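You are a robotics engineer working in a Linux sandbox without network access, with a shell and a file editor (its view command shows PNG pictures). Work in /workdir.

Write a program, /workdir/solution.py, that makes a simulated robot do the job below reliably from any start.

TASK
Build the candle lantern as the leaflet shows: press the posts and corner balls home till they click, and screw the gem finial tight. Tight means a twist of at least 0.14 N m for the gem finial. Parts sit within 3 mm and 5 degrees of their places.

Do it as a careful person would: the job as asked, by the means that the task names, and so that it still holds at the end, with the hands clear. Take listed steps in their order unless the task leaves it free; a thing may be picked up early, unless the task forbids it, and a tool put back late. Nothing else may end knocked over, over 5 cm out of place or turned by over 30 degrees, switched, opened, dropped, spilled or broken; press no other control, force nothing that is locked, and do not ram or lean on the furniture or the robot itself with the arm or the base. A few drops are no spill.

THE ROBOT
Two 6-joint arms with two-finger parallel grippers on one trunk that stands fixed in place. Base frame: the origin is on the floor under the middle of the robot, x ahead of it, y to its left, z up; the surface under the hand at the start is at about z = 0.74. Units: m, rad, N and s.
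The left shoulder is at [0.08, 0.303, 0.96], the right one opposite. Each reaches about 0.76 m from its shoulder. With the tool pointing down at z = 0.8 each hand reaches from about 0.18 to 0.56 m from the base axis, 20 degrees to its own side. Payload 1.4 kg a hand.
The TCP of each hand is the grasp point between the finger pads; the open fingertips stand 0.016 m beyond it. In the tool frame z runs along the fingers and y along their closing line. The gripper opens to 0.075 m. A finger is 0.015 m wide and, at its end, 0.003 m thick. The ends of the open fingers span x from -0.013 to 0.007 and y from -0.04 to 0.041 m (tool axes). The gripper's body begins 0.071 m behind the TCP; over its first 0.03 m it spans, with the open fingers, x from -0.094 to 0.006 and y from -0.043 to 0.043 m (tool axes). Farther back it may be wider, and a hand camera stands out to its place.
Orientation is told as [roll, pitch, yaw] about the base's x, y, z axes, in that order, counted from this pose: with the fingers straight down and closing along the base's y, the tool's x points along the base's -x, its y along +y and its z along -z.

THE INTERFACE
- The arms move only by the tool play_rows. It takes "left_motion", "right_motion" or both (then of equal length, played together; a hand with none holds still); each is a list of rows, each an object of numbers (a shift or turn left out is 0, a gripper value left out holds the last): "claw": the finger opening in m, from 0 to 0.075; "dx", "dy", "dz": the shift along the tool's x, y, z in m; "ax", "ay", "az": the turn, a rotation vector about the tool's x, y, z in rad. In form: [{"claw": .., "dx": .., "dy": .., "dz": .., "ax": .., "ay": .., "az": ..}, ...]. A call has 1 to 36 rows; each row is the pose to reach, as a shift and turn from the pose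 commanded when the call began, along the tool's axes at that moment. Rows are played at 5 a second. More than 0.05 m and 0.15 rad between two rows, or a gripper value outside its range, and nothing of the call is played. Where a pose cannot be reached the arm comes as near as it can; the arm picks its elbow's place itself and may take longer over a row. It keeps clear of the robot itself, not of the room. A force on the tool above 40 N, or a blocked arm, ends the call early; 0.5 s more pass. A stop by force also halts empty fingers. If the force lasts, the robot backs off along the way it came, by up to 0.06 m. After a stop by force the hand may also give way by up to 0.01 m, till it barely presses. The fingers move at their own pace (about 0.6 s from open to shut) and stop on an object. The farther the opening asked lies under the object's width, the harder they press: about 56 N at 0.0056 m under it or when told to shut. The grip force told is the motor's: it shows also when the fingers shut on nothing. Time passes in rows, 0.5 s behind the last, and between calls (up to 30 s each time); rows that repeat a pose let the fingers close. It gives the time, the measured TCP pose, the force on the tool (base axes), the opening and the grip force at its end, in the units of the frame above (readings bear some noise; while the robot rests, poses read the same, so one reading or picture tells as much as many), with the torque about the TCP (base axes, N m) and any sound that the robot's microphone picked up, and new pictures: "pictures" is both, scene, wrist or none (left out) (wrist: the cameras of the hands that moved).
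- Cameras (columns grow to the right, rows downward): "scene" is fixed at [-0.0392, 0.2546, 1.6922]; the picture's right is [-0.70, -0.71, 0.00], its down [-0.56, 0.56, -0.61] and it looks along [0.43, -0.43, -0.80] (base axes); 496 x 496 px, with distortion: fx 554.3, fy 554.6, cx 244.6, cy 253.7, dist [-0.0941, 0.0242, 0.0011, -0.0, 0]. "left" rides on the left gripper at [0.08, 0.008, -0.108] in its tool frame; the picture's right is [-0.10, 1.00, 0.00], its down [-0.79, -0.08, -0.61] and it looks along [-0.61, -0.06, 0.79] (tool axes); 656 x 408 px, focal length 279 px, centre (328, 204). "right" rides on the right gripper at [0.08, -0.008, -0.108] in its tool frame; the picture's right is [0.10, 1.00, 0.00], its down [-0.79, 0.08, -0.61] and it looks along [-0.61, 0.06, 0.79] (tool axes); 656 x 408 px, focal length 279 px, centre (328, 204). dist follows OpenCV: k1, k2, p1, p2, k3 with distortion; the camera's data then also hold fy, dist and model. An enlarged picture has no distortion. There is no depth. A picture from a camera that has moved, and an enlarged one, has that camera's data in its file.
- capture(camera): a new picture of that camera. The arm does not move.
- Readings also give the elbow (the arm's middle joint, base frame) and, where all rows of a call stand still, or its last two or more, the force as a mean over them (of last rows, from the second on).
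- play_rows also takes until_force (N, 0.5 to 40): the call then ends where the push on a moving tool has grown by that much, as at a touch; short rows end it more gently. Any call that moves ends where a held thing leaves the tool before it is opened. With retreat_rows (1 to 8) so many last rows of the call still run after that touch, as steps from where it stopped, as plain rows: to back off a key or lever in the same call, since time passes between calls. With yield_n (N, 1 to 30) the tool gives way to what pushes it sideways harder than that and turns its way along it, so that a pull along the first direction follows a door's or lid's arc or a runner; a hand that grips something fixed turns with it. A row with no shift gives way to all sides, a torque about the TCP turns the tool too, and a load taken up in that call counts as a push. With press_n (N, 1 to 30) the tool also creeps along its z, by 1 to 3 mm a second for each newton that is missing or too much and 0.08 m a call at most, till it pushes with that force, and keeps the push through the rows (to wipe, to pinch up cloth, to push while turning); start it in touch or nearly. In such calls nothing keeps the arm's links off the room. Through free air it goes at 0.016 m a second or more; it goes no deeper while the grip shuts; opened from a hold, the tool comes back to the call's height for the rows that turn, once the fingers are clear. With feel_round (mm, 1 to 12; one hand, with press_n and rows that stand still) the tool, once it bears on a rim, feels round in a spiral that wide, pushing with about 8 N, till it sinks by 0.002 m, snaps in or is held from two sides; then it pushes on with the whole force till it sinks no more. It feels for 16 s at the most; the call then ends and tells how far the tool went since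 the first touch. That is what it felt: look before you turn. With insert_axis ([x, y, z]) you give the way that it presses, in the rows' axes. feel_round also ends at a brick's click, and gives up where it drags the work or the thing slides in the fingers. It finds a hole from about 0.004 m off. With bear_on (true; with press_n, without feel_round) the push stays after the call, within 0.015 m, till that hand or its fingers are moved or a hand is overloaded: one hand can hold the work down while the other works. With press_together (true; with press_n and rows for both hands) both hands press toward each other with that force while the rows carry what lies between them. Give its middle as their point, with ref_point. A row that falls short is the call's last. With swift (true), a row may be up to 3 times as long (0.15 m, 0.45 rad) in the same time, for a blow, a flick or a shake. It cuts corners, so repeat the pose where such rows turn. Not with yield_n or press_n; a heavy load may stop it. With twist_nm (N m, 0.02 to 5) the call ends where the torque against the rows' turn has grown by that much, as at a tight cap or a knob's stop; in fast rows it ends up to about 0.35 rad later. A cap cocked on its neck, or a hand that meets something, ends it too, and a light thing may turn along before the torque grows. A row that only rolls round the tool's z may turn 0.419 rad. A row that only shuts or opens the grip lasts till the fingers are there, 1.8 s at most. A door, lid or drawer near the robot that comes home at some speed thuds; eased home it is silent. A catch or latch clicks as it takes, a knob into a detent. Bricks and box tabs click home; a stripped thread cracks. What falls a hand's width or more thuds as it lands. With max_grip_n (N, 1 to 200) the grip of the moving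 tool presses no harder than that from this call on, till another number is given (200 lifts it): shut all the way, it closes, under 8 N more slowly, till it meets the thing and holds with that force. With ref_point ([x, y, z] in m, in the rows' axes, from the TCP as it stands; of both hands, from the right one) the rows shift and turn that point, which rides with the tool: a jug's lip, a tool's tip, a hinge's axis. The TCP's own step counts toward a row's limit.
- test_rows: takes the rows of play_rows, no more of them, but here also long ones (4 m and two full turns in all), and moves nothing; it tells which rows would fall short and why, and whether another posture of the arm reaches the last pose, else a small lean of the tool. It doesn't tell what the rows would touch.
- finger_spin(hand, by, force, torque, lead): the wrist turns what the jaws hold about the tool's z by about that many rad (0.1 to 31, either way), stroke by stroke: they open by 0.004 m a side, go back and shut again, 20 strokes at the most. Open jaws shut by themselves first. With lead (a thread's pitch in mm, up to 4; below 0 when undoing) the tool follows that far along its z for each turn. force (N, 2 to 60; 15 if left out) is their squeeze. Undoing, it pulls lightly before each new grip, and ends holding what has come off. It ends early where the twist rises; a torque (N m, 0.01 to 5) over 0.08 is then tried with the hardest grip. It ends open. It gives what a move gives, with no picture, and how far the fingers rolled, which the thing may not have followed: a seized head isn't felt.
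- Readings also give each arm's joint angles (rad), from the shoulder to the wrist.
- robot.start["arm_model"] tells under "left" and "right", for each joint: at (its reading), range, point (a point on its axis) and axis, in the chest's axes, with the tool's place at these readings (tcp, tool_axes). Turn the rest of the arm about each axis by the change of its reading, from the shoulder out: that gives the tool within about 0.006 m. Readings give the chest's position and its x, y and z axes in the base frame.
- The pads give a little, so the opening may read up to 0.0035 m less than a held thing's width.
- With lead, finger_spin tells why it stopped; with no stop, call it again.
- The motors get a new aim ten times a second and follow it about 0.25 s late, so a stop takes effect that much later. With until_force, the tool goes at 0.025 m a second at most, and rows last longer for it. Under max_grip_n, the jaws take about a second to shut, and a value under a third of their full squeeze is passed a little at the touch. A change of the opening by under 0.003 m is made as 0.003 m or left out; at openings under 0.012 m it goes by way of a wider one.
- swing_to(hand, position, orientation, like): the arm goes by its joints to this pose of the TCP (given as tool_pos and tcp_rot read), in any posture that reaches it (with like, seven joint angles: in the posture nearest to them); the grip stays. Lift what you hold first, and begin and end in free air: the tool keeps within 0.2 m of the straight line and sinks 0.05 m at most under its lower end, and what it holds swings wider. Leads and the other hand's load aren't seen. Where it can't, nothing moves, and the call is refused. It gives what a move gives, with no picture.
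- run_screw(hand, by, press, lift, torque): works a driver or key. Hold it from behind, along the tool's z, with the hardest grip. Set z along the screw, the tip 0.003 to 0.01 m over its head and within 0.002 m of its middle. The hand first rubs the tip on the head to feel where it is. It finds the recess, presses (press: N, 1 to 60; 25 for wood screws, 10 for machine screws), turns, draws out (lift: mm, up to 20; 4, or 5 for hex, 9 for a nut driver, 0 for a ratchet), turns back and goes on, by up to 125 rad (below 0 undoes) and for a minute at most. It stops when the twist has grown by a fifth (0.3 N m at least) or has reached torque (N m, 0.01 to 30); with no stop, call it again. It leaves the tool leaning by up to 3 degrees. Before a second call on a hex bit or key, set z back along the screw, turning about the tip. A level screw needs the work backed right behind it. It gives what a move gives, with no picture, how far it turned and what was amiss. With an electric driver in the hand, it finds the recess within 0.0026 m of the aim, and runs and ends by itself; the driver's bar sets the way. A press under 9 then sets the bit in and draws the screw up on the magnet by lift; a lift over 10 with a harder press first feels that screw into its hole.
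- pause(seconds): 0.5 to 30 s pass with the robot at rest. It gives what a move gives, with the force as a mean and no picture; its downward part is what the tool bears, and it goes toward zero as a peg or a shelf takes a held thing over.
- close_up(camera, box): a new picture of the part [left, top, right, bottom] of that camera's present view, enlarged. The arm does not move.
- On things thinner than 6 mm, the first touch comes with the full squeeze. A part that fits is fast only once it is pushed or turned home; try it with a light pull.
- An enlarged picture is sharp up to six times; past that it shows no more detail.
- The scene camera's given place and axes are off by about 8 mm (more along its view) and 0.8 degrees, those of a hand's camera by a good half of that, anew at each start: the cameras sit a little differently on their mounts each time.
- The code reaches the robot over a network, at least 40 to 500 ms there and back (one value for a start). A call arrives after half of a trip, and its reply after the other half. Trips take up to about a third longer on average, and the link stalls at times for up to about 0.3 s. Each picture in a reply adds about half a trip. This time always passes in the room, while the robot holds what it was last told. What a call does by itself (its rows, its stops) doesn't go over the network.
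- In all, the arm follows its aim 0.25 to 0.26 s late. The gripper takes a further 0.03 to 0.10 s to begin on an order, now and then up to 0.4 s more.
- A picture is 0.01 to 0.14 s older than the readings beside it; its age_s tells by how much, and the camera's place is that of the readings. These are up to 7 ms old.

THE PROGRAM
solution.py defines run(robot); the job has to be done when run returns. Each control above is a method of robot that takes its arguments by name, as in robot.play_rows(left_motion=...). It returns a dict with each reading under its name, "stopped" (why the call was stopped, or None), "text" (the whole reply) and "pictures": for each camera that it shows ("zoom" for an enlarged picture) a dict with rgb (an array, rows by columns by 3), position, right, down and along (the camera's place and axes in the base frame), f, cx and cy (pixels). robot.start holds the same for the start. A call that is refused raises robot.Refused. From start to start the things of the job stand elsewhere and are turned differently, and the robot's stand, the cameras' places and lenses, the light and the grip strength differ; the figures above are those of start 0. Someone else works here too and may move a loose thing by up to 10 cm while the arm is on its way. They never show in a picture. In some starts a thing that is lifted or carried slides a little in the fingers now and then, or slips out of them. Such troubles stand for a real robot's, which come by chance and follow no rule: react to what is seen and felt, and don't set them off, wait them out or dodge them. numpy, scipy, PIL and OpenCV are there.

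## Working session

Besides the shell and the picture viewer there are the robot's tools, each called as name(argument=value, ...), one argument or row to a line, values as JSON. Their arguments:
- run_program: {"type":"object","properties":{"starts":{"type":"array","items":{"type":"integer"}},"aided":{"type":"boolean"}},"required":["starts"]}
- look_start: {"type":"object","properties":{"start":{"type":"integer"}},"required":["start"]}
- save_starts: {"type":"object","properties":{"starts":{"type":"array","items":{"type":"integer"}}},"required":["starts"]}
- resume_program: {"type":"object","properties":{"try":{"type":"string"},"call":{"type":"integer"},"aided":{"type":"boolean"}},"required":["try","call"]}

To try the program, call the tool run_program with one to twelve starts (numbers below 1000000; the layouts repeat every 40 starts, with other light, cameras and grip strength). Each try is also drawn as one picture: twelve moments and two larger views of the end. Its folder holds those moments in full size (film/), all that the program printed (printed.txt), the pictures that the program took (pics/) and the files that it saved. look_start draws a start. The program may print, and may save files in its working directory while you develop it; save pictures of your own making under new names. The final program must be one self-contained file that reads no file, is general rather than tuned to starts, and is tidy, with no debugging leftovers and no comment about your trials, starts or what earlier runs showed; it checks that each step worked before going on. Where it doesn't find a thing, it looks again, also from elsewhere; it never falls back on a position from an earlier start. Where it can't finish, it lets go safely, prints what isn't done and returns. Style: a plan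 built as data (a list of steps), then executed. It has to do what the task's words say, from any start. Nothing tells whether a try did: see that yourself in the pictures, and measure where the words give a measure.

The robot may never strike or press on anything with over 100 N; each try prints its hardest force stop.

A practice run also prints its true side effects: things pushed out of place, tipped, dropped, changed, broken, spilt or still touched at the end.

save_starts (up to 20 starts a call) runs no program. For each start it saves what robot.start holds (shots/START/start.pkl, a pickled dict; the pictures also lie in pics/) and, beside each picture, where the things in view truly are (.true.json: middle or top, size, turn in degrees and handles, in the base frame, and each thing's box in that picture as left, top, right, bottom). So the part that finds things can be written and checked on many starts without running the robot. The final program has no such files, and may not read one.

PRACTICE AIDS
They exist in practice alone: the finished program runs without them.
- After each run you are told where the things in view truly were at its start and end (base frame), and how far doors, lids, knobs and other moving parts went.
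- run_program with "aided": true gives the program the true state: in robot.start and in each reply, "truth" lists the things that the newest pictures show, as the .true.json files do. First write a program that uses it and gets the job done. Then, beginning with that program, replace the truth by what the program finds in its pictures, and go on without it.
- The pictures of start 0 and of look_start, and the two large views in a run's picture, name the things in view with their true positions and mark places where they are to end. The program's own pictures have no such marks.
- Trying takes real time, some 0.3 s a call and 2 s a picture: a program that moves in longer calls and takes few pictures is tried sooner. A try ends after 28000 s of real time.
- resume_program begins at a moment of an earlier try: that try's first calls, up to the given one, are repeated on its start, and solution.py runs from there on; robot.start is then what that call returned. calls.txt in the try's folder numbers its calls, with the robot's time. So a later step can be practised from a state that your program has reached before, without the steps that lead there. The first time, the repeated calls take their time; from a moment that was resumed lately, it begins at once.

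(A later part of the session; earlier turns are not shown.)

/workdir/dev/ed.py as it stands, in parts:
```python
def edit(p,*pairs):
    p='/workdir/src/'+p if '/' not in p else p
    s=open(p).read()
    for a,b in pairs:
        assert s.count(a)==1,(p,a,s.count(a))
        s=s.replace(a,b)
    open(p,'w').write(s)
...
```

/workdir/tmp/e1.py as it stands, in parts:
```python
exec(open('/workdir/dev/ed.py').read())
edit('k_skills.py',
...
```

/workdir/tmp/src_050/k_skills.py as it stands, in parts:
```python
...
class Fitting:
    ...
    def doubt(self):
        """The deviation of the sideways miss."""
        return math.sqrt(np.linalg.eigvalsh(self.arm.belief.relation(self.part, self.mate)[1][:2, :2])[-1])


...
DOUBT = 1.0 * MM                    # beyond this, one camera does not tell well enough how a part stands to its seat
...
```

```bash
cd /workdir; sed -n 330,600p src/k_skills.py; cat src/l_plan.py
```

```text
        for viewer in fitting.viewers:
            seen.append(self.look(viewer, [mate], *([guide] for guide in fitting.landmarks(viewer)))[mate])
            if viewer is not fitting.arm and fitting.miss()[2] > 0.8 * fitting.entry:
                self.check_hold(fitting.arm, viewer)
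            elif viewer is not fitting.arm:
                self.look(viewer, [fitting.part])
        return any(seen) or False not in seen

    def line_up(self, fitting, aside):
        """Brings the part just over its seat, by eye."""
        arm, within = fitting.arm, 0.7 * fitting.within / MM
        for attempt in range(4):
            there = self.survey(fitting)
            if not (there and fitting.doubt() < DOUBT) and self.watch(fitting):
                there = self.survey(fitting)
            if not there:
                arm.glide(raised(arm.pose(), 0.02))
                self.lose(fitting.mate.root())
            miss = fitting.miss() - np.r_[aside, fitting.entry, 0, 0, 0]
            log("ALIGN", miss / U, "doubt %.2f" % (fitting.doubt() / MM))
            if fitting.doubt() > 2 * DOUBT:
                raise Trouble(f"no camera shows the seat for the {fitting.part.name}")
            if np.linalg.norm(miss[:2]) > 20 * MM:
                raise Trouble(f"the seat for the {fitting.part.name} has moved")
            if attempt and np.linalg.norm(miss[:2]) < fitting.within and np.linalg.norm(miss[3:]) < 1.2 * DEG:
                return
            self.steer(arm, fitting.tool(fitting.entry + 6 * MM, aside), fitting.point(), (within, within, 4), 5 * MM, 9 * MM)
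        if np.linalg.norm(fitting.miss()[3:]) > 3 * DEG or np.linalg.norm(fitting.miss()[:2] - aside) > 3 * fitting.within:
            raise Trouble(f"the arm does not bring the {fitting.part.name} into line with its seat")

    def insert(self, fitting):
        """Takes the part into the mouth of its seat, trying a little aside where it stands on the rim."""
        entry = fitting.entry
        for attempt in range(7):
            aside = turn(UP * 2.4 * attempt)[:2, 0] * min(max(attempt - 2, 0), 3) * 0.6 * MM
            if fitting.guides and fitting.part.kind.deep or attempt == 2:
                self.watch(fitting)
            self.line_up(fitting, aside)
            height = self.lower(fitting, max(entry - 9 * MM, -2 * MM), aside)
            if height < max(entry - 3.5 * MM, entry / 2) and np.linalg.norm(fitting.miss()[:2]) < 7 * MM:
                return
            self.survey(fitting)
            fitting.arm.glide(fitting.tool(entry + 12 * MM), 5 * MM)
        raise Trouble(f"the {fitting.part.name} does not go in")

    def set_in(self, fitting):
        """Takes the part all the way down, and presses it home if it is one that clicks."""
        arm, kind, entry = fitting.arm, fitting.part.kind, fitting.entry
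        for height in (0.6 * entry, 0.2 * entry, -2 * MM, -2 * MM) if kind.deep else (-2 * MM,):
            if fitting.miss()[2] > max(height, 0) + 2 * MM:
                if kind.deep:
                    self.survey(fitting)
                self.lower(fitting, height, fitting.miss()[:2] * (not kind.deep))
        for force in fitting.pushes:
            if not arm.clicked and fitting.miss()[2] < 6 * MM and force * arm.give(fitting.point()) < 0.06:
                arm.press(force, fitting.point())
                log("PUSHED", force, fitting.miss() / U, arm.clicked)
        self.survey(fitting)
        log("IN", fitting.miss() / U)
        if kind.deep and abs(fitting.miss()[:3] @ fitting.part.pose()[:3, 1]) > 5.5 * MM:
            raise Trouble(f"the {fitting.part.name} has missed its grooves")
        if not arm.clicked and fitting.miss()[2] > (entry / 4 if kind.deep else 4.8 * MM if fitting.pushes else 2.8 * MM):
            fitting.part.loosen(spread(0, 8 * DEG) if kind is BALL else fitting.part.play)
            raise Trouble(f"the {fitting.part.name} does not go home")
        if kind is FINIAL:
            arm.swivel(-FIRST_TURN, 0.1, self.bearing, fitting.point(), TWIST)
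            fitting.seat = fitting.seat @ yawed(fitting.miss()[5])

    def release(self, fitting, fast):
        """Lets the part go and looks whether it sits in its seat, unless it is fast there."""
        arm, part, mate = fitting.arm, fitting.part, fitting.mate
        self.let_go(arm)
        part.put(mate, fitting.seat, IN_SEAT if fast else spread(1.2 * MM, 1.5 * DEG), IN_SEAT)
        mate.root().loosen(0.1 * ON_TABLE)
        seen = [self.look(viewer, [mate], [part])[part] for viewer in fitting.viewers]
        log("SEATED", seen, fitting.miss() / U)
        if not any(seen) and not fast:
            self.lose(part)
        if not fast and (np.linalg.norm(fitting.miss()[:3]) > 4.5 * MM or tilt_of(inv(fitting.seat) @ part.T) > 7 * DEG):
            raise Trouble(f"the {part.name} does not sit in its seat")
        part.expect(mate, fitting.seat, [0.5 * MM] * 3 + [DEG, DEG, 1 if part.kind is FINIAL else DEG])

    def ways_in(self, arm, mate, seats, *details):
        """Choices for bringing the held part into one of the seats, turned in any way that fits."""
        kind = arm.held.kind
        fittings = [Fitting(arm, mate, seat @ T, *details) for seat in seats for T in kind.turns]
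        places, entry = mate.pose() @ np.array([fitting.seat for fitting in fittings]), fittings[0].entry
        costs = place_costs(self.room(), arm, kind, places, inv(arm.held.T)[None], entry)[:, 0]
        log("PLACE costs", np.sort(costs)[:3])
        return [Choice(cost, arm, [fitting.tool(entry + HOVER), fitting.tool(0)], fitting) for cost, fitting in zip(costs, fittings)]

    def place(self, choice):
        """Brings the held part into its seat in the chosen way, and lets it go."""
        arm, fitting = choice.arm, choice.details
        self.travel(arm, choice.tools[0])
        arm.clicked = False
        try:
            self.insert(fitting)
            self.set_in(fitting)
        except (Trouble, self.robot.Refused):
            if not (arm.held and arm.clicked):
                arm.glide(raised(arm.pose(), max(0, choice.tools[0][2, 3] - arm.pose()[2, 3])), 6 * MM)
                raise
        if arm.clicked:
            self.clicked.add(fitting.part)
        self.release(fitting, fitting.part in self.clicked or fitting.part.kind.deep and fitting.miss()[2] < 5 * MM)

    def put_down(self, arm, choices=None):
        """A pane does not stand by itself: it goes back into a free slot of the rack, a near one if it can."""
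        if arm.held.kind.deep and self.rack.parent:
            taken = [body.T[:3, 3] for body in self.located() if body.parent is self.rack]
            slots = [slot for slot in PANE_SLOTS if all(np.linalg.norm(slot[:3, 3] - at) > 0.02 for at in taken)]
            choice = self.choose([way._replace(cost=way.cost + 40 * way.details.seat[0, 3] + 5)
                                  for way in self.ways_in(arm, self.rack, slots)])
            if choice:
                return self.place(choice)
        super().put_down(arm, choices)

    def fit_in(self, step, mate, seat):
        """One move towards getting a part into a seat; tells whether it is in."""
        kind, there = step.kind, mate.pose() @ seat
        arm = self.holder()
        if not arm:
            loose = [body for body in self.located() if body.kind is kind and body not in self.seated.values()]
            self.fetch([body for body in loose if body.parent is mate] or loose, there)
            return False
        self.check_hold(arm)
        guides = [body for body in self.located() if body.parent is mate and body.kind is step.guide]
        part, ways = arm.held, self.ways_in(arm, mate, [seat], guides, step.within, step.pushes)
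        direct = min(way.cost for way in ways)
        if direct > REGRASP + 3 and self.regrasp(arm, there, direct):
            return False
        if kind is BALL and unsure(part):
            self.inspect(arm)
            log("INSPECT", arm.held.T[:3, 2])
            return False
        choice = self.choose(ways)
        if not choice:
            self.regrasp(arm, there, NEVER)
            raise Trouble(f"the {part.name} cannot be brought to its seat as it was held")
        self.place(choice)
        self.seated[step.name] = part
        return True

    def press_home(self, step):
        """Presses with the fingertips on a part that sits in its seat, till it clicks."""
        part = self.seated[step.name]
        top = UP * part.kind.corners[:, 2].max()
        choice = self.choose([choice for arm in self.arms for choice in pokes(self.room(), arm, moved(part.pose(), top))])
        if not choice:
            raise Trouble(f"no hand can press on the {part.name}")
        arm, tool = choice.arm, pose(R=choice.tools[1][:3, :3]) @ pose(-FINGERTIP)
        self.travel(arm, choice.tools[0], TIPS)
        for height in (16 * MM, 5 * MM):
            if self.look(arm, [part.parent], [part])[part] is False:
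                del self.seated[step.name]
                self.lose(part)
            self.steer(arm, pose(moved(part.pose(), top) + UP * height) @ tool, FINGERTIP, (0.8, 0.8, 4), 5 * MM, 9 * MM)
        arm.clicked = False
        arm.glide(pose(moved(part.pose(), top) - UP * 3 * MM) @ tool, 4 * MM, touching=True)
        for force in step.pushes[1:]:
            if not arm.clicked:
                arm.press(force, FINGERTIP)
                log("POKED", force, (moved(arm.pose(), FINGERTIP) - moved(part.pose(), top)) / MM, arm.clicked)
        arm.glide(raised(arm.pose(), 0.03), 6 * MM)
        arm.grip(14 * MM)
        if not arm.clicked:
            del self.seated[step.name]
            raise Trouble(f"the {part.name} does not click")
        self.clicked.add(part)

    def assemble(self, step):
        """One move towards having a part in its seat, and clicked home if it is one that clicks."""
        if step.name not in self.seated:
            self.fit_in(step, self.bodies[step.mate], step.seat)
        elif step.pushes:
            self.press_home(step)
        return step.name in self.seated and (not step.pushes or self.seated[step.name] in self.clicked)

    def tighten(self, step):
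        """One stroke on the finial; tells whether it is down on the roof and tight."""
        finial, roof = self.bodies["finial"], self.bodies[step.mate]
        if finial.parent is not roof:
            self.seated = {name: part for name, part in self.seated.items() if part is not finial}
            self.fit_in(step, roof, raised(step.seat, THREAD))
            return False
        room = self.room(without=[finial])
        choice = self.choose([choice for arm in self.arms for choice in strokes(room, arm, finial)])
        if not choice:
            raise Trouble("no hand can turn the finial")
        grasp, angle = choice.details
        self.close(choice.arm, finial, self.approach(choice.arm, finial, grasp, GAPE))
        fitting = Fitting(choice.arm, roof, step.seat)
        tight = self.turn_down(fitting, angle)
        fitting.seat = raised(step.seat, np.clip(fitting.miss()[2], 0, THREAD)) @ yawed(fitting.miss()[5])
        self.release(fitting, True)
        return tight

    def turn_down(self, fitting, angle):
        """Turns the held finial. Near the end it goes in short pieces, and bears harder if the lantern goes along.
        It is tight when it is down, has met the twist, and meets it again as soon as it is turned on."""
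        arm, roof = fitting.arm, fitting.mate
        while angle > 20 * DEG:
            free = (fitting.miss()[2] - 0.9 * MM) / PITCH * 2 * math.pi
            piece, before = min(angle, max(free, 45 * DEG)), roof.pose()
            met, turned = arm.swivel(-piece, 0.12 if free > piece / 2 else 0.06, self.bearing, fitting.point(), TWIST)
            self.plinth.loosen(spread(0, (0, 0, 4 * DEG)))
            self.look(arm, [fitting.part], [roof])
            log("TURNED", met, turned / DEG, fitting.miss() / U, "roof %.1f" % (gap(roof.pose(), before)[5] / DEG), arm.clicked)
            angle += turned
            again, self.resisted = self.resisted, met
            if met and again and abs(turned) < 15 * DEG:
                return fitting.miss()[2] < 1.2 * MM
            if gap(roof.pose(), before)[5] < -6 * DEG:
                self.bearing = min(self.bearing + 6, 22)
        return False

    def work_place(self):
        """The place for the plinth at which upright hands reach over the whole lantern with most ease."""
        here = pose(self.plinth.pose()[:3, 3] * (1, 1, 0) + TABLE * UP, yawed(yaw_of(self.plinth.pose()))[:3, :3])
        moves = np.array([(0, 0, 0)] + list(itertools.product(np.arange(0.31, 0.46, 0.01) - here[0, 3],
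                                                              np.arange(-0.1, 0.101, 0.01), np.arange(-2, 3) * 12 * DEG)))
        places = np.array([nudged(here, np.r_[x, y, 0, 0, 0, yaw]) for x, y, yaw in moves])
        foot = np.array(list(itertools.product(*[np.linspace(-0.07, 0.07, 8)] * 2, (0,))))
        ground = self.room(without=[self.plinth]).heights(foot @ places[:, :3, :3].transpose(0, 2, 1) + places[:, None, :3, 3])
        overhang = self.front - (foot @ places[:, 0, :3].T + places[:, 0, 3]).min(0)
        taken = (ground[..., 4].max(1) > TABLE + MM) | (overhang > 0)
        costs = np.where(taken, NEVER, 5 + 25 * np.linalg.norm(moves * (1, 1, 0.1), axis=1))
        costs[0] = 0
        costs += 12 * (np.abs(places[:, 0, :2]).max(1) < math.cos(38 * DEG))
        for kind, seat in HIGH_SEATS:
            tools = places[:, None] @ raised(seat, kind.entry + HOVER) @ kind.turns @ tool_pose((0, 0, kind.top))
            source = next(body for body in self.located() if body.kind is kind).pose()[:3, 3]
            costs += np.min([np.minimum(0.012 / np.maximum(arm.chain.solve(tools)[1].max(1), 0.001) ** 2, 25)
                             + 3 * (np.linalg.norm((source - arm.chain.base)[:2]) > 0.47) for arm in self.arms], axis=0)
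        log("WORK PLACE", moves[costs.argmin()], "cost %.1f, staying %.1f" % (costs.min(), costs[0]))
        return places[costs.argmin()] if costs.argmin() else None

    def bring_near(self, step):
        """Moves the plinth only if the hands would not reach well over it where it stands. The side that then faces
        away from the robot is the lantern's back."""
        arm = self.holder()
        if arm:
            self.put_down(arm, self.ways_down(arm, self.targets))
        elif (target := self.work_place()) is not None:
            self.targets = [(target, 0), (self.plinth.pose(), 30)]
            self.fetch([self.plinth], target)
            return False
        self.plinth.T = max((self.plinth.T @ pose(R=R) for R in QUARTERS), key=lambda T: T[0, 0])
        return True


# ---------------------------------------------------------------------------
# The plan
# ---------------------------------------------------------------------------

Step = collections.namedtuple("Step", "name skill kind mate seat within pushes guide", defaults=(None, None, None, MM, (), None))


def seat_at(x, y, z, quarter=0):
    return pose(np.array([x, y, z]) * MM, QUARTERS[quarter])


FAR_TO_NEAR = {"far left": (1, 1), "far right": (1, -1), "near left": (-1, 1), "near right": (-1, -1)}
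PLAN = [
    Step("arms calibrated", Builder.calibrate),
    Step("plinth within reach", Builder.bring_near),
    Step("cup in the ring", Builder.assemble, CUP, "plinth", seat_at(0, 0, 20)),
    Step("candle in the cup", Builder.assemble, CANDLE, "cup", seat_at(0, 0, 4)),
    *(Step(f"{corner} post", Builder.assemble, POST, "plinth", seat_at(50 * x, 50 * y, 20), pushes=(18, 26, 32))
      for corner, (x, y) in FAR_TO_NEAR.items()),
    Step("mirror pane at the back", Builder.assemble, MIRROR, "plinth", seat_at(50, 0, 20, 1), guide=POST),
    Step("left lattice pane", Builder.assemble, PANE, "plinth", seat_at(0, 50, 20), guide=POST),
    Step("right lattice pane", Builder.assemble, PANE, "plinth", seat_at(0, -50, 20), guide=POST),
    Step("front lattice pane", Builder.assemble, PANE, "plinth", seat_at(-50, 0, 20, 1), guide=POST),
    Step("top frame", Builder.assemble, FRAME, "plinth", seat_at(0, 0, 120), guide=POST),
    *(Step(f"{corner} ball", Builder.assemble, BALL, "frame", seat_at(53 * x, 53 * y, 22.3), pushes=(12, 20, 28))
      for corner, (x, y) in FAR_TO_NEAR.items()),
    Step("roof", Builder.assemble, ROOF, "frame", seat_at(0, 0, 14.3)),
    Step("gem finial on its stud", Builder.assemble, FINIAL, "roof", raised(seat_at(0, 0, 37.5), THREAD), 0.7 * MM),
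    Step("gem finial screwed tight", Builder.tighten, FINIAL, "roof", seat_at(0, 0, 37.5), 0.7 * MM),
]
HIGH_SEATS = [(step.kind, step.seat) for step in PLAN if step.kind in (MIRROR, PANE)] + [(FINIAL, seat_at(0, 0, 178))]
MOVES, SETBACKS = 70, 12    # the most that one step may take


def carry_out(builder, step):
    """Works on a step until it reports that it is done; after a setback it looks again and goes on from there."""
    setbacks, builder.shunned = [], []
    for _ in range(MOVES):
        missing = builder.missing()
        try:
            builder.search(missing)
            if step.skill(builder, step):
                return
        except (Trouble, builder.robot.Refused) as trouble:
            log("TROUBLE", step.name, ":", trouble)
            setbacks += [str(trouble)] * (4 if builder.missing() and missing else 1)
            builder.shunned += [builder.aim] if builder.aim else []
            if len(setbacks) >= SETBACKS:
                break
    raise Trouble(setbacks[-1] if setbacks else "it does not come to an end")


def withdraw(builder):
    """Puts down what the hands hold and takes them away from the work."""
    for arm in builder.arms * 2:
        try:
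            if arm.held:
                builder.put_down(arm)
            builder.park(arm)
        except (Trouble, builder.robot.Refused) as trouble:
            print(f"While clearing the {arm.name} hand: {trouble}.")


def run(robot):
    builder = Builder(robot)
    left = list(PLAN)
    try:
        while left:
            carry_out(builder, left[0])
            left.pop(0)
    except Trouble as trouble:
        print(f"Stopped at '{left[0].name}': {trouble}.")
    withdraw(builder)
    print("Not done: " + "; ".join(step.name for step in left) + "." if left else "The lantern is built.")
```

```bash
cd /workdir; python - <<'E'
exec(open('/workdir/dev/ed.py').read())
edit('k_skills.py',("            if fitting.doubt() > 2 * DOUBT:\n","            if fitting.doubt() > (2 if attempt else 3) * DOUBT:\n"))
E
python dev/final.py tmp/clean.py; awk 'length>130{print FILENAME": "FNR": "length}' tmp/clean.py; dev/build.sh m2
```

```text
unused local calibrate step
unused local bring_near step
2598 lines; longest 133 ; over 130: 1
tmp/clean.py: 2367: 133
2725 solution.py
```

run_program(
  starts=[166,167,168,169,170,171,172,173,174,175],
)

```text
start 166: the program ran to its end; ended at 1485 s after 1322 calls; force stops 0; side effects: none; picture: runs/051_start166/film.png
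truly, at the start (base frame, m): lantern plinth middle [0.436, -0.208, 0.753], turned 13.0 degrees; mirror pane middle [0.341, 0.07, 0.797], turned -89.0 degrees; lattice pane middle [0.409, 0.071, 0.797], turned -89.0 degrees; lattice pane middle [0.477, 0.072, 0.797], turned -89.0 degrees; lattice pane middle [0.545, 0.073, 0.797], turned -89.0 degrees; candle cup middle [0.344, -0.387, 0.76], turned 77.0 degrees; battery candle middle [0.385, -0.463, 0.781], turned -78.0 degrees; top frame middle [0.504, -0.409, 0.759], turned 22.0 degrees; lantern roof middle [0.527, -0.634, 0.771], turned 98.0 degrees; grooved post middle [0.345, -0.05, 0.808], turned -89.0 degrees; grooved post middle [0.413, -0.049, 0.808], turned -89.0 degrees; grooved post middle [0.481, -0.048, 0.808], turned -89.0 degrees; grooved post middle [0.549, -0.047, 0.808], turned -89.0 degrees; gem finial middle [0.36, -0.549, 0.76], turned -117.0 degrees; corner ball middle [0.428, -0.601, 0.758], turned 139.0 degrees; corner ball middle [0.403, -0.53, 0.758], turned -90.0 degrees
truly, at the end (base frame, m): lantern plinth middle [0.37, -0.217, 0.753], turned 10.0 degrees; mirror pane middle [0.419, -0.209, 0.809], turned 100.0 degrees; lattice pane middle [0.361, -0.168, 0.809], turned -169.0 degrees; lattice pane middle [0.379, -0.266, 0.809], turned -170.0 degrees; candle cup middle [0.369, -0.217, 0.772], turned -5.0 degrees; battery candle middle [0.368, -0.217, 0.797], turned 161.0 degrees; top frame middle [0.37, -0.217, 0.871], turned -81.0 degrees; lantern roof middle [0.369, -0.217, 0.895], turned -81.0 degrees; grooved post middle [0.41, -0.159, 0.808], turned 100.0 degrees; grooved post middle [0.428, -0.258, 0.808], turned -169.0 degrees; grooved post middle [0.312, -0.177, 0.808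], turned -80.0 degrees; grooved post middle [0.33, -0.275, 0.808], turned -78.0 degrees; gem finial middle [0.369, -0.217, 0.924], turned -58.0 degrees; corner ball middle [0.414, -0.156, 0.885], turned 28.0 degrees; corner ball middle [0.326, -0.278, 0.885], turned -36.0 degrees; corner ball middle [0.431, -0.261, 0.885], turned -75.0 degrees
calls 1322 done 20 1020 right arm was stopped (stopped in row 6 (rig; 1020 roof is not where it should be

start 167: the program ran to its end; ended at 2197 s after 1362 calls; force stops 0; side effects: none; picture: runs/051_start167/film.png
truly, at the start (base frame, m): lantern plinth middle [0.475, -0.226, 0.753], turned 2.0 degrees; mirror pane middle [0.318, 0.082, 0.797], turned -91.0 degrees; lattice pane middle [0.386, 0.08, 0.797], turned -91.0 degrees; lattice pane middle [0.454, 0.079, 0.797], turned -91.0 degrees; lattice pane middle [0.522, 0.077, 0.797], turned -91.0 degrees; candle cup middle [0.266, -0.408, 0.76], turned 163.0 degrees; battery candle middle [0.4, -0.539, 0.781], turned -110.0 degrees; top frame middle [0.449, -0.442, 0.759], turned -94.0 degrees; lantern roof middle [0.497, -0.657, 0.772], turned 130.0 degrees; grooved post middle [0.317, -0.038, 0.808], turned -91.0 degrees; grooved post middle [0.385, -0.04, 0.808], turned -91.0 degrees; grooved post middle [0.453, -0.041, 0.808], turned -91.0 degrees; grooved post middle [0.521, -0.043, 0.808], turned -91.0 degrees; gem finial middle [0.251, -0.586, 0.76], turned 19.0 degrees; corner ball middle [0.214, -0.476, 0.75], turned -138.0 degrees; corner ball middle [0.341, -0.54, 0.758], turned -94.0 degrees
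truly, at the end (base frame, m): lantern plinth middle [0.386, -0.235, 0.753], turned 2.0 degrees; mirror pane middle [0.436, -0.233, 0.809], turned -88.0 degrees; lattice pane middle [0.385, -0.185, 0.809], turned -178.0 degrees; lattice pane middle [0.389, -0.285, 0.809], turned -178.0 degrees; lattice pane middle [0.336, -0.238, 0.809], turned -88.0 degrees; candle cup middle [0.386, -0.235, 0.772], turned 162.0 degrees; battery candle middle [0.386, -0.235, 0.797], turned 69.0 degrees; top frame middle [0.386, -0.235, 0.871], turned 1.0 degrees; lantern roof middle [0.386, -0.235, 0.895], turned -179.0 degrees; grooved post middle [0.434, -0.183, 0.808], turned -88.0 degrees; grooved post middle [0.438, -0.283, 0.808], turned 92.0 degrees; grooved post middle [0.334, -0.187, 0.808], turned -88.0 degrees; grooved post middle [0.338, -0.287, 0.808], turned -87.0 degrees; gem finial middle [0.386, -0.235, 0.924], turned -153.0 degrees; corner ball middle [0.44, -0.286, 0.885], turned -145.0 degrees; corner ball middle [0.332, -0.183, 0.885], turned 147.0 degrees
calls 1362 done 20

start 168: the program ran to its end; ended at 2091 s after 1585 calls; force stops 0; side effects: none; picture: runs/051_start168/film.png
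truly, at the start (base frame, m): lantern plinth middle [0.507, 0.039, 0.753], turned 124.0 degrees; mirror pane middle [0.391, 0.328, 0.797], turned -88.0 degrees; lattice pane middle [0.458, 0.33, 0.797], turned -88.0 degrees; lattice pane middle [0.526, 0.333, 0.797], turned -88.0 degrees; lattice pane middle [0.594, 0.335, 0.797], turned -88.0 degrees; candle cup middle [0.363, -0.141, 0.76], turned 26.0 degrees; battery candle middle [0.423, -0.218, 0.781], turned 30.0 degrees; top frame middle [0.553, -0.175, 0.759], turned -90.0 degrees; lantern roof middle [0.583, -0.312, 0.774], turned -90.0 degrees; grooved post middle [0.397, 0.208, 0.808], turned -88.0 degrees; grooved post middle [0.465, 0.21, 0.808], turned -88.0 degrees; grooved post middle [0.533, 0.213, 0.808], turned -88.0 degrees; grooved post middle [0.6, 0.215, 0.808], turned -88.0 degrees; gem finial middle [0.346, -0.326, 0.755], turned 180.0 degrees; corner ball middle [0.431, -0.155, 0.758], turned -70.0 degrees; corner ball middle [0.46, -0.299, 0.758], turned 31.0 degrees
truly, at the end (base frame, m): lantern plinth middle [0.391, 0.064, 0.753], turned 111.0 degrees; lattice pane middle [0.408, 0.017, 0.809], turned -159.0 degrees; lattice pane middle [0.343, 0.046, 0.809], turned 111.0 degrees; top frame middle [0.391, 0.065, 0.871], turned -69.0 degrees; lantern roof middle [0.391, 0.065, 0.895], turned -69.0 degrees; grooved post middle [0.326, 0.093, 0.808], turned 110.0 degrees; grooved post middle [0.362, -0.001, 0.808], turned -159.0 degrees; gem finial middle [0.391, 0.065, 0.924], turned -172.0 degrees; corner ball middle [0.323, 0.095, 0.885], turned 42.0 degrees; corner ball middle [0.422, 0.133, 0.885], turned 66.0 degrees; corner ball middle [0.361, -0.004, 0.885], turned 140.0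 degrees; corner ball middle [0.46, 0.034, 0.885], turned -109.0 degrees
calls 1585 done 20 124 cannot find candle; 159 plinth is not where it should be; 196 cup is not where it should be

start 169: the program ran to its end; ended at 1491 s after 1294 calls; force stops 0; side effects: none; picture: runs/051_start169/film.png
truly, at the start (base frame, m): lantern plinth middle [0.423, -0.104, 0.753], turned -26.0 degrees; mirror pane middle [0.231, 0.182, 0.797], turned -93.0 degrees; lattice pane middle [0.299, 0.179, 0.797], turned -93.0 degrees; lattice pane middle [0.367, 0.176, 0.797], turned -93.0 degrees; lattice pane middle [0.435, 0.173, 0.797], turned -93.0 degrees; candle cup middle [0.253, -0.295, 0.76], turned -90.0 degrees; battery candle middle [0.283, -0.413, 0.781], turned 155.0 degrees; top frame middle [0.403, -0.325, 0.759], turned -90.0 degrees; lantern roof middle [0.437, -0.493, 0.774], turned 47.0 degrees; grooved post middle [0.228, 0.062, 0.808], turned -93.0 degrees; grooved post middle [0.296, 0.059, 0.808], turned -93.0 degrees; grooved post middle [0.364, 0.056, 0.808], turned -93.0 degrees; grooved post middle [0.432, 0.053, 0.808], turned -93.0 degrees; gem finial middle [0.16, -0.444, 0.752], turned -164.0 degrees; corner ball middle [0.243, -0.506, 0.758], turned 134.0 degrees; corner ball middle [0.196, -0.363, 0.752], turned -41.0 degrees
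truly, at the end (base frame, m): lantern plinth middle [0.309, -0.09, 0.753], turned -38.0 degrees; mirror pane middle [0.348, -0.122, 0.809], turned -128.0 degrees; lattice pane middle [0.339, -0.051, 0.809], turned -38.0 degrees; lattice pane middle [0.278, -0.13, 0.809], turned -38.0 degrees; lattice pane middle [0.271, -0.059, 0.809], turned -128.0 degrees; candle cup middle [0.308, -0.091, 0.772], turned -81.0 degrees; battery candle middle [0.307, -0.09, 0.797], turned 161.0 degrees; top frame middle [0.309, -0.09, 0.871], turned 141.0 degrees; lantern roof middle [0.309, -0.091, 0.895], turned -40.0 degrees; grooved post middle [0.317, -0.161, 0.808], turned -128.0 degrees; grooved post middle [0.379, -0.082, 0.808], turned -128.0 degrees; grooved post middle [0.3, -0.02, 0.808], turned -128.0 degrees; grooved post middle [0.239, -0.099, 0.808], turned -129.0 degrees; gem finial middle [0.309, -0.091, 0.924], turned 28.0 degrees; corner ball middle [0.383, -0.082, 0.885], turned 155.0 degrees; corner ball middle [0.301, -0.016, 0.885], turned -108.0 degrees
calls 1294 done 20

start 170: the program ran to its end; ended at 1755 s after 1351 calls; force stops 0; side effects: none; picture: runs/051_start170/film.png
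truly, at the start (base frame, m): lantern plinth middle [0.312, -0.111, 0.753], turned 157.0 degrees; mirror pane middle [0.247, 0.189, 0.797], turned -93.0 degrees; lattice pane middle [0.315, 0.185, 0.797], turned -93.0 degrees; lattice pane middle [0.383, 0.181, 0.797], turned -93.0 degrees; lattice pane middle [0.451, 0.177, 0.797], turned -93.0 degrees; candle cup middle [0.233, -0.287, 0.76], turned 50.0 degrees; battery candle middle [0.22, -0.383, 0.781], turned 111.0 degrees; top frame middle [0.403, -0.325, 0.759], turned -90.0 degrees; lantern roof middle [0.435, -0.496, 0.774], turned -143.0 degrees; grooved post middle [0.241, 0.069, 0.808], turned -93.0 degrees; grooved post middle [0.309, 0.065, 0.808], turned -93.0 degrees; grooved post middle [0.377, 0.061, 0.808], turned -93.0 degrees; grooved post middle [0.445, 0.057, 0.808], turned -93.0 degrees; gem finial middle [0.16, -0.493, 0.752], turned 122.0 degrees; corner ball middle [0.232, -0.438, 0.758], turned 154.0 degrees; corner ball middle [0.303, -0.43, 0.758], turned -90.0 degrees
truly, at the end (base frame, m): lantern plinth middle [0.312, -0.111, 0.753], turned 157.0 degrees; mirror pane middle [0.358, -0.131, 0.809], turned -113.0 degrees; lattice pane middle [0.292, -0.157, 0.809], turned -23.0 degrees; candle cup middle [0.311, -0.11, 0.772], turned -45.0 degrees; battery candle middle [0.31, -0.109, 0.797], turned 150.0 degrees; top frame middle [0.311, -0.11, 0.871], turned -23.0 degrees; lantern roof middle [0.312, -0.111, 0.895], turned -23.0 degrees; grooved post middle [0.377, -0.084, 0.808], turned 157.0 degrees; grooved post middle [0.338, -0.176, 0.808], turned 157.0 degrees; gem finial middle [0.312, -0.111, 0.924], turned -41.0 degrees; corner ball middle [0.339, -0.18, 0.885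], turned 130.0 degrees; corner ball middle [0.381, -0.082, 0.885], turned 143.0 degrees; corner ball middle [0.242, -0.138, 0.885], turned 128.0 degrees; corner ball middle [0.284, -0.04, 0.885], turned -151.0 degrees; roof board middle [0.358, -0.38, 0.758], turned -90.0 degrees
calls 1351 done 20 852 right arm was stopped (stopped in row 6 (rig; 852 frame is not where it should be

start 171: the program ran to its end; ended at 1488 s after 1201 calls; force stops 0; side effects: none; picture: runs/051_start171/film.png
truly, at the start (base frame, m): lantern plinth middle [0.47, -0.225, 0.753], turned -4.0 degrees; mirror pane middle [0.325, 0.079, 0.797], turned -90.0 degrees; lattice pane middle [0.393, 0.078, 0.797], turned -90.0 degrees; lattice pane middle [0.461, 0.077, 0.797], turned -90.0 degrees; lattice pane middle [0.529, 0.077, 0.797], turned -90.0 degrees; candle cup middle [0.356, -0.381, 0.76], turned 110.0 degrees; battery candle middle [0.374, -0.459, 0.781], turned 146.0 degrees; top frame middle [0.503, -0.394, 0.759], turned 87.0 degrees; lantern roof middle [0.544, -0.675, 0.771], turned -140.0 degrees; grooved post middle [0.326, -0.041, 0.808], turned -90.0 degrees; grooved post middle [0.394, -0.042, 0.808], turned -90.0 degrees; grooved post middle [0.462, -0.043, 0.808], turned -90.0 degrees; grooved post middle [0.53, -0.043, 0.808], turned -90.0 degrees; gem finial middle [0.474, -0.524, 0.76], turned -169.0 degrees; corner ball middle [0.417, -0.531, 0.758], turned 54.0 degrees; corner ball middle [0.322, -0.54, 0.758], turned -176.0 degrees
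truly, at the end (base frame, m): lantern plinth middle [0.378, -0.222, 0.753], turned -4.0 degrees; mirror pane middle [0.428, -0.226, 0.809], turned -95.0 degrees; lattice pane middle [0.383, -0.172, 0.809], turned 176.0 degrees; lattice pane middle [0.375, -0.272, 0.809], turned 176.0 degrees; lattice pane middle [0.328, -0.219, 0.809], turned -94.0 degrees; candle cup middle [0.379, -0.222, 0.772], turned 137.0 degrees; battery candle middle [0.378, -0.222, 0.797], turned -21.0 degrees; top frame middle [0.378, -0.222, 0.871], turned 85.0 degrees; lantern roof middle [0.378, -0.223, 0.895], turned -95.0 degrees; grooved post middle [0.432, -0.176, 0.808], turned -94.0 degrees; grooved post middle [0.424, -0.275, 0.808], turned 176.0 degrees; grooved post middle [0.332, -0.168, 0.808], turned -94.0 degrees; grooved post middle [0.325, -0.268, 0.808], turned -95.0 degrees; gem finial middle [0.378, -0.223, 0.924], turned -162.0 degrees; corner ball middle [0.427, -0.279, 0.885], turned 94.0 degrees; corner ball middle [0.321, -0.27, 0.885], turned -46.0 degrees
calls 1201 done 20

start 172: the program ran to its end; ended at 1886 s after 1422 calls; force stops 0; side effects: none; picture: runs/051_start172/film.png
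truly, at the start (base frame, m): lantern plinth middle [0.508, -0.144, 0.753], turned 27.0 degrees; mirror pane middle [0.385, 0.129, 0.797], turned -91.0 degrees; lattice pane middle [0.453, 0.128, 0.797], turned -91.0 degrees; lattice pane middle [0.521, 0.127, 0.797], turned -91.0 degrees; lattice pane middle [0.589, 0.126, 0.797], turned -91.0 degrees; candle cup middle [0.422, -0.301, 0.76], turned 172.0 degrees; battery candle middle [0.373, -0.413, 0.781], turned 53.0 degrees; top frame middle [0.553, -0.375, 0.759], turned -90.0 degrees; lantern roof middle [0.58, -0.624, 0.766], turned -114.0 degrees; grooved post middle [0.385, 0.009, 0.808], turned -91.0 degrees; grooved post middle [0.453, 0.008, 0.808], turned -91.0 degrees; grooved post middle [0.521, 0.007, 0.808], turned -91.0 degrees; grooved post middle [0.589, 0.006, 0.808], turned -91.0 degrees; gem finial middle [0.327, -0.551, 0.753], turned 79.0 degrees; corner ball middle [0.435, -0.534, 0.758], turned 43.0 degrees; corner ball middle [0.453, -0.48, 0.758], turned -90.0 degrees
truly, at the end (base frame, m): lantern plinth middle [0.377, -0.184, 0.753], turned 3.0 degrees; lattice pane middle [0.38, -0.233, 0.809], turned -177.0 degrees; top frame middle [0.377, -0.184, 0.871], turned -88.0 degrees; lantern roof middle [0.377, -0.184, 0.895], turned -88.0 degrees; grooved post middle [0.429, -0.232, 0.808], turned -88.0 degrees; grooved post middle [0.329, -0.236, 0.808], turned 3.0 degrees; gem finial middle [0.377, -0.184, 0.924], turned 163.0 degrees; corner ball middle [0.322, -0.132, 0.885], turned -75.0 degrees; corner ball middle [0.431, -0.235, 0.885], turned 122.0 degrees; corner ball middle [0.325, -0.238, 0.885], turned -26.0 degrees; corner ball middle [0.428, -0.129, 0.885], turned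 24.0 degrees; roof board middle [0.508, -0.43, 0.758], turned -90.0 degrees
calls 1422 done 20 1035 ball 4 is not where it should be; 1156 right arm finds no way to its place

start 173: the program ran to its end; ended at 1547 s after 1258 calls; force stops 0; side effects: none; picture: runs/051_start173/film.png
truly, at the start (base frame, m): lantern plinth middle [0.543, -0.099, 0.753], turned 6.0 degrees; mirror pane middle [0.378, 0.17, 0.797], turned -88.0 degrees; lattice pane middle [0.446, 0.172, 0.797], turned -88.0 degrees; lattice pane middle [0.514, 0.174, 0.797], turned -88.0 degrees; lattice pane middle [0.582, 0.176, 0.797], turned -88.0 degrees; candle cup middle [0.403, -0.295, 0.76], turned -90.0 degrees; battery candle middle [0.403, -0.375, 0.781], turned -90.0 degrees; top frame middle [0.553, -0.325, 0.759], turned -90.0 degrees; lantern roof middle [0.598, -0.517, 0.774], turned 133.0 degrees; grooved post middle [0.383, 0.05, 0.808], turned -88.0 degrees; grooved post middle [0.451, 0.052, 0.808], turned -88.0 degrees; grooved post middle [0.519, 0.054, 0.808], turned -88.0 degrees; grooved post middle [0.587, 0.056, 0.808], turned -88.0 degrees; gem finial middle [0.378, -0.455, 0.76], turned 127.0 degrees; corner ball middle [0.312, -0.362, 0.75], turned 138.0 degrees; corner ball middle [0.46, -0.386, 0.758], turned -139.0 degrees
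truly, at the end (base frame, m): lantern plinth middle [0.381, -0.156, 0.753], turned 5.0 degrees; mirror pane middle [0.432, -0.152, 0.809], turned -85.0 degrees; lattice pane middle [0.376, -0.106, 0.809], turned 5.0 degrees; lattice pane middle [0.387, -0.206, 0.809], turned -175.0 degrees; lattice pane middle [0.332, -0.16, 0.809], turned -85.0 degrees; candle cup middle [0.381, -0.155, 0.772], turned 154.0 degrees; battery candle middle [0.381, -0.156, 0.797], turned -85.0 degrees; top frame middle [0.555, -0.09, 0.751], turned -161.0 degrees; lantern roof middle [0.598, -0.517, 0.774], turned 133.0 degrees; grooved post middle [0.427, -0.101, 0.808], turned -175.0 degrees; grooved post middle [0.436, -0.201, 0.808], turned -85.0 degrees; grooved post middle [0.327, -0.111, 0.808], turned -174.0 degrees; grooved post middle [0.336, -0.21, 0.808], turned -174.0 degrees; gem finial middle [0.378, -0.455, 0.76], turned 127.0 degrees; corner ball middle [0.312, -0.362, 0.75], turned 138.0 degrees; corner ball middle [0.354, -0.559, 0.75], turned -149.0 degrees
STOP far left ball the plinth is not where it should be
calls 1258 done 13 916 ball 3 does not click; 933 hole of ball 3 does not show; 951 hole of ball 3 does not show; 986 plinth is not where it should be; 1005 no camera shows seat for ball 3; 1020 plinth is not where it should be; 1033 seat for ball 3 has moved; 1063 ball 3 is not where it should be; 1188 seat for ball 1 has moved; 1204 plinth is not where it should be; 1231 no camera shows seat for ball 1; 1246 plint

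start 174: the program ran to its end; ended at 1956 s after 1514 calls; force stops 0; side effects: none; picture: runs/051_start174/film.png
truly, at the start (base frame, m): lantern plinth middle [0.465, 0.16, 0.753], turned 48.0 degrees; mirror pane middle [0.388, 0.438, 0.797], turned -91.0 degrees; lattice pane middle [0.456, 0.437, 0.797], turned -91.0 degrees; lattice pane middle [0.524, 0.436, 0.797], turned -91.0 degrees; lattice pane middle [0.592, 0.435, 0.797], turned -91.0 degrees; candle cup middle [0.392, -0.004, 0.76], turned 88.0 degrees; battery candle middle [0.311, -0.075, 0.759], turned 94.0 degrees; top frame middle [0.558, -0.058, 0.759], turned 51.0 degrees; lantern roof middle [0.6, -0.215, 0.774], turned -109.0 degrees; grooved post middle [0.388, 0.318, 0.808], turned -91.0 degrees; grooved post middle [0.456, 0.317, 0.808], turned -91.0 degrees; grooved post middle [0.524, 0.316, 0.808], turned -91.0 degrees; grooved post middle [0.592, 0.315, 0.808], turned -91.0 degrees; gem finial middle [0.367, -0.246, 0.76], turned 64.0 degrees; corner ball middle [0.518, -0.211, 0.758], turned 130.0 degrees; corner ball middle [0.432, -0.067, 0.758], turned -73.0 degrees
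truly, at the end (base frame, m): lantern plinth middle [0.4, 0.178, 0.753], turned 72.0 degrees; lattice pane middle [0.383, 0.131, 0.809], turned 161.0 degrees; lattice pane middle [0.352, 0.195, 0.809], turned 71.0 degrees; top frame middle [0.4, 0.178, 0.871], turned 71.0 degrees; lantern roof middle [0.399, 0.178, 0.895], turned -19.0 degrees; gem finial middle [0.399, 0.178, 0.924], turned -166.0 degrees; corner ball middle [0.432, 0.111, 0.885], turned -173.0 degrees; corner ball middle [0.467, 0.211, 0.885], turned -150.0 degrees; corner ball middle [0.367, 0.246, 0.885], turned 73.0 degrees; corner ball middle [0.332, 0.146, 0.885], turned -3.0 degrees; pane board middle [0.496, 0.396, 0.758], turned -91.0 degrees
calls 1514 done 20

start 175: the program ran to its end; ended at 1584 s after 1185 calls; force stops 0; side effects: none; picture: runs/051_start175/film.png
truly, at the start (base frame, m): lantern plinth middle [0.347, -0.144, 0.753], turned -104.0 degrees; mirror pane middle [0.23, 0.137, 0.797], turned -92.0 degrees; lattice pane middle [0.298, 0.134, 0.797], turned -92.0 degrees; lattice pane middle [0.366, 0.131, 0.797], turned -92.0 degrees; lattice pane middle [0.434, 0.129, 0.797], turned -92.0 degrees; candle cup middle [0.279, -0.349, 0.76], turned 131.0 degrees; battery candle middle [0.191, -0.422, 0.778], turned 112.0 degrees; top frame middle [0.401, -0.37, 0.759], turned -88.0 degrees; lantern roof middle [0.436, -0.505, 0.774], turned -88.0 degrees; grooved post middle [0.227, 0.017, 0.808], turned -92.0 degrees; grooved post middle [0.295, 0.014, 0.808], turned -92.0 degrees; grooved post middle [0.363, 0.011, 0.808], turned -92.0 degrees; grooved post middle [0.431, 0.009, 0.808], turned -92.0 degrees; gem finial middle [0.216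, -0.526, 0.76], turned -170.0 degrees; corner ball middle [0.295, -0.438, 0.758], turned 19.0 degrees; corner ball middle [0.363, -0.466, 0.758], turned 100.0 degrees
truly, at the end (base frame, m): lantern plinth middle [0.346, -0.142, 0.753], turned -104.0 degrees; mirror pane middle [0.395, -0.154, 0.809], turned -104.0 degrees; lattice pane middle [0.358, -0.094, 0.809], turned 165.0 degrees; lattice pane middle [0.333, -0.191, 0.809], turned -14.0 degrees; lattice pane middle [0.297, -0.129, 0.809], turned -104.0 degrees; candle cup middle [0.345, -0.141, 0.772], turned 45.0 degrees; battery candle middle [0.345, -0.14, 0.797], turned -130.0 degrees; top frame middle [0.345, -0.142, 0.871], turned -15.0 degrees; lantern roof middle [0.345, -0.143, 0.895], turned 75.0 degrees; grooved post middle [0.382, -0.203, 0.808], turned -104.0 degrees; grooved post middle [0.406, -0.106, 0.808], turned 166.0 degrees; grooved post middle [0.309, -0.081, 0.808], turned 165.0 degrees; grooved post middle [0.285, -0.178, 0.808], turned -103.0 degrees; gem finial middle [0.345, -0.143, 0.924], turned 57.0 degrees; corner ball middle [0.41, -0.105, 0.885], turned 131.0 degrees; corner ball middle [0.383, -0.207, 0.885], turned 100.0 degrees
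calls 1185 done 20 454 pane 2 is not where it should be; 479 fingers do not get round pane 2
```

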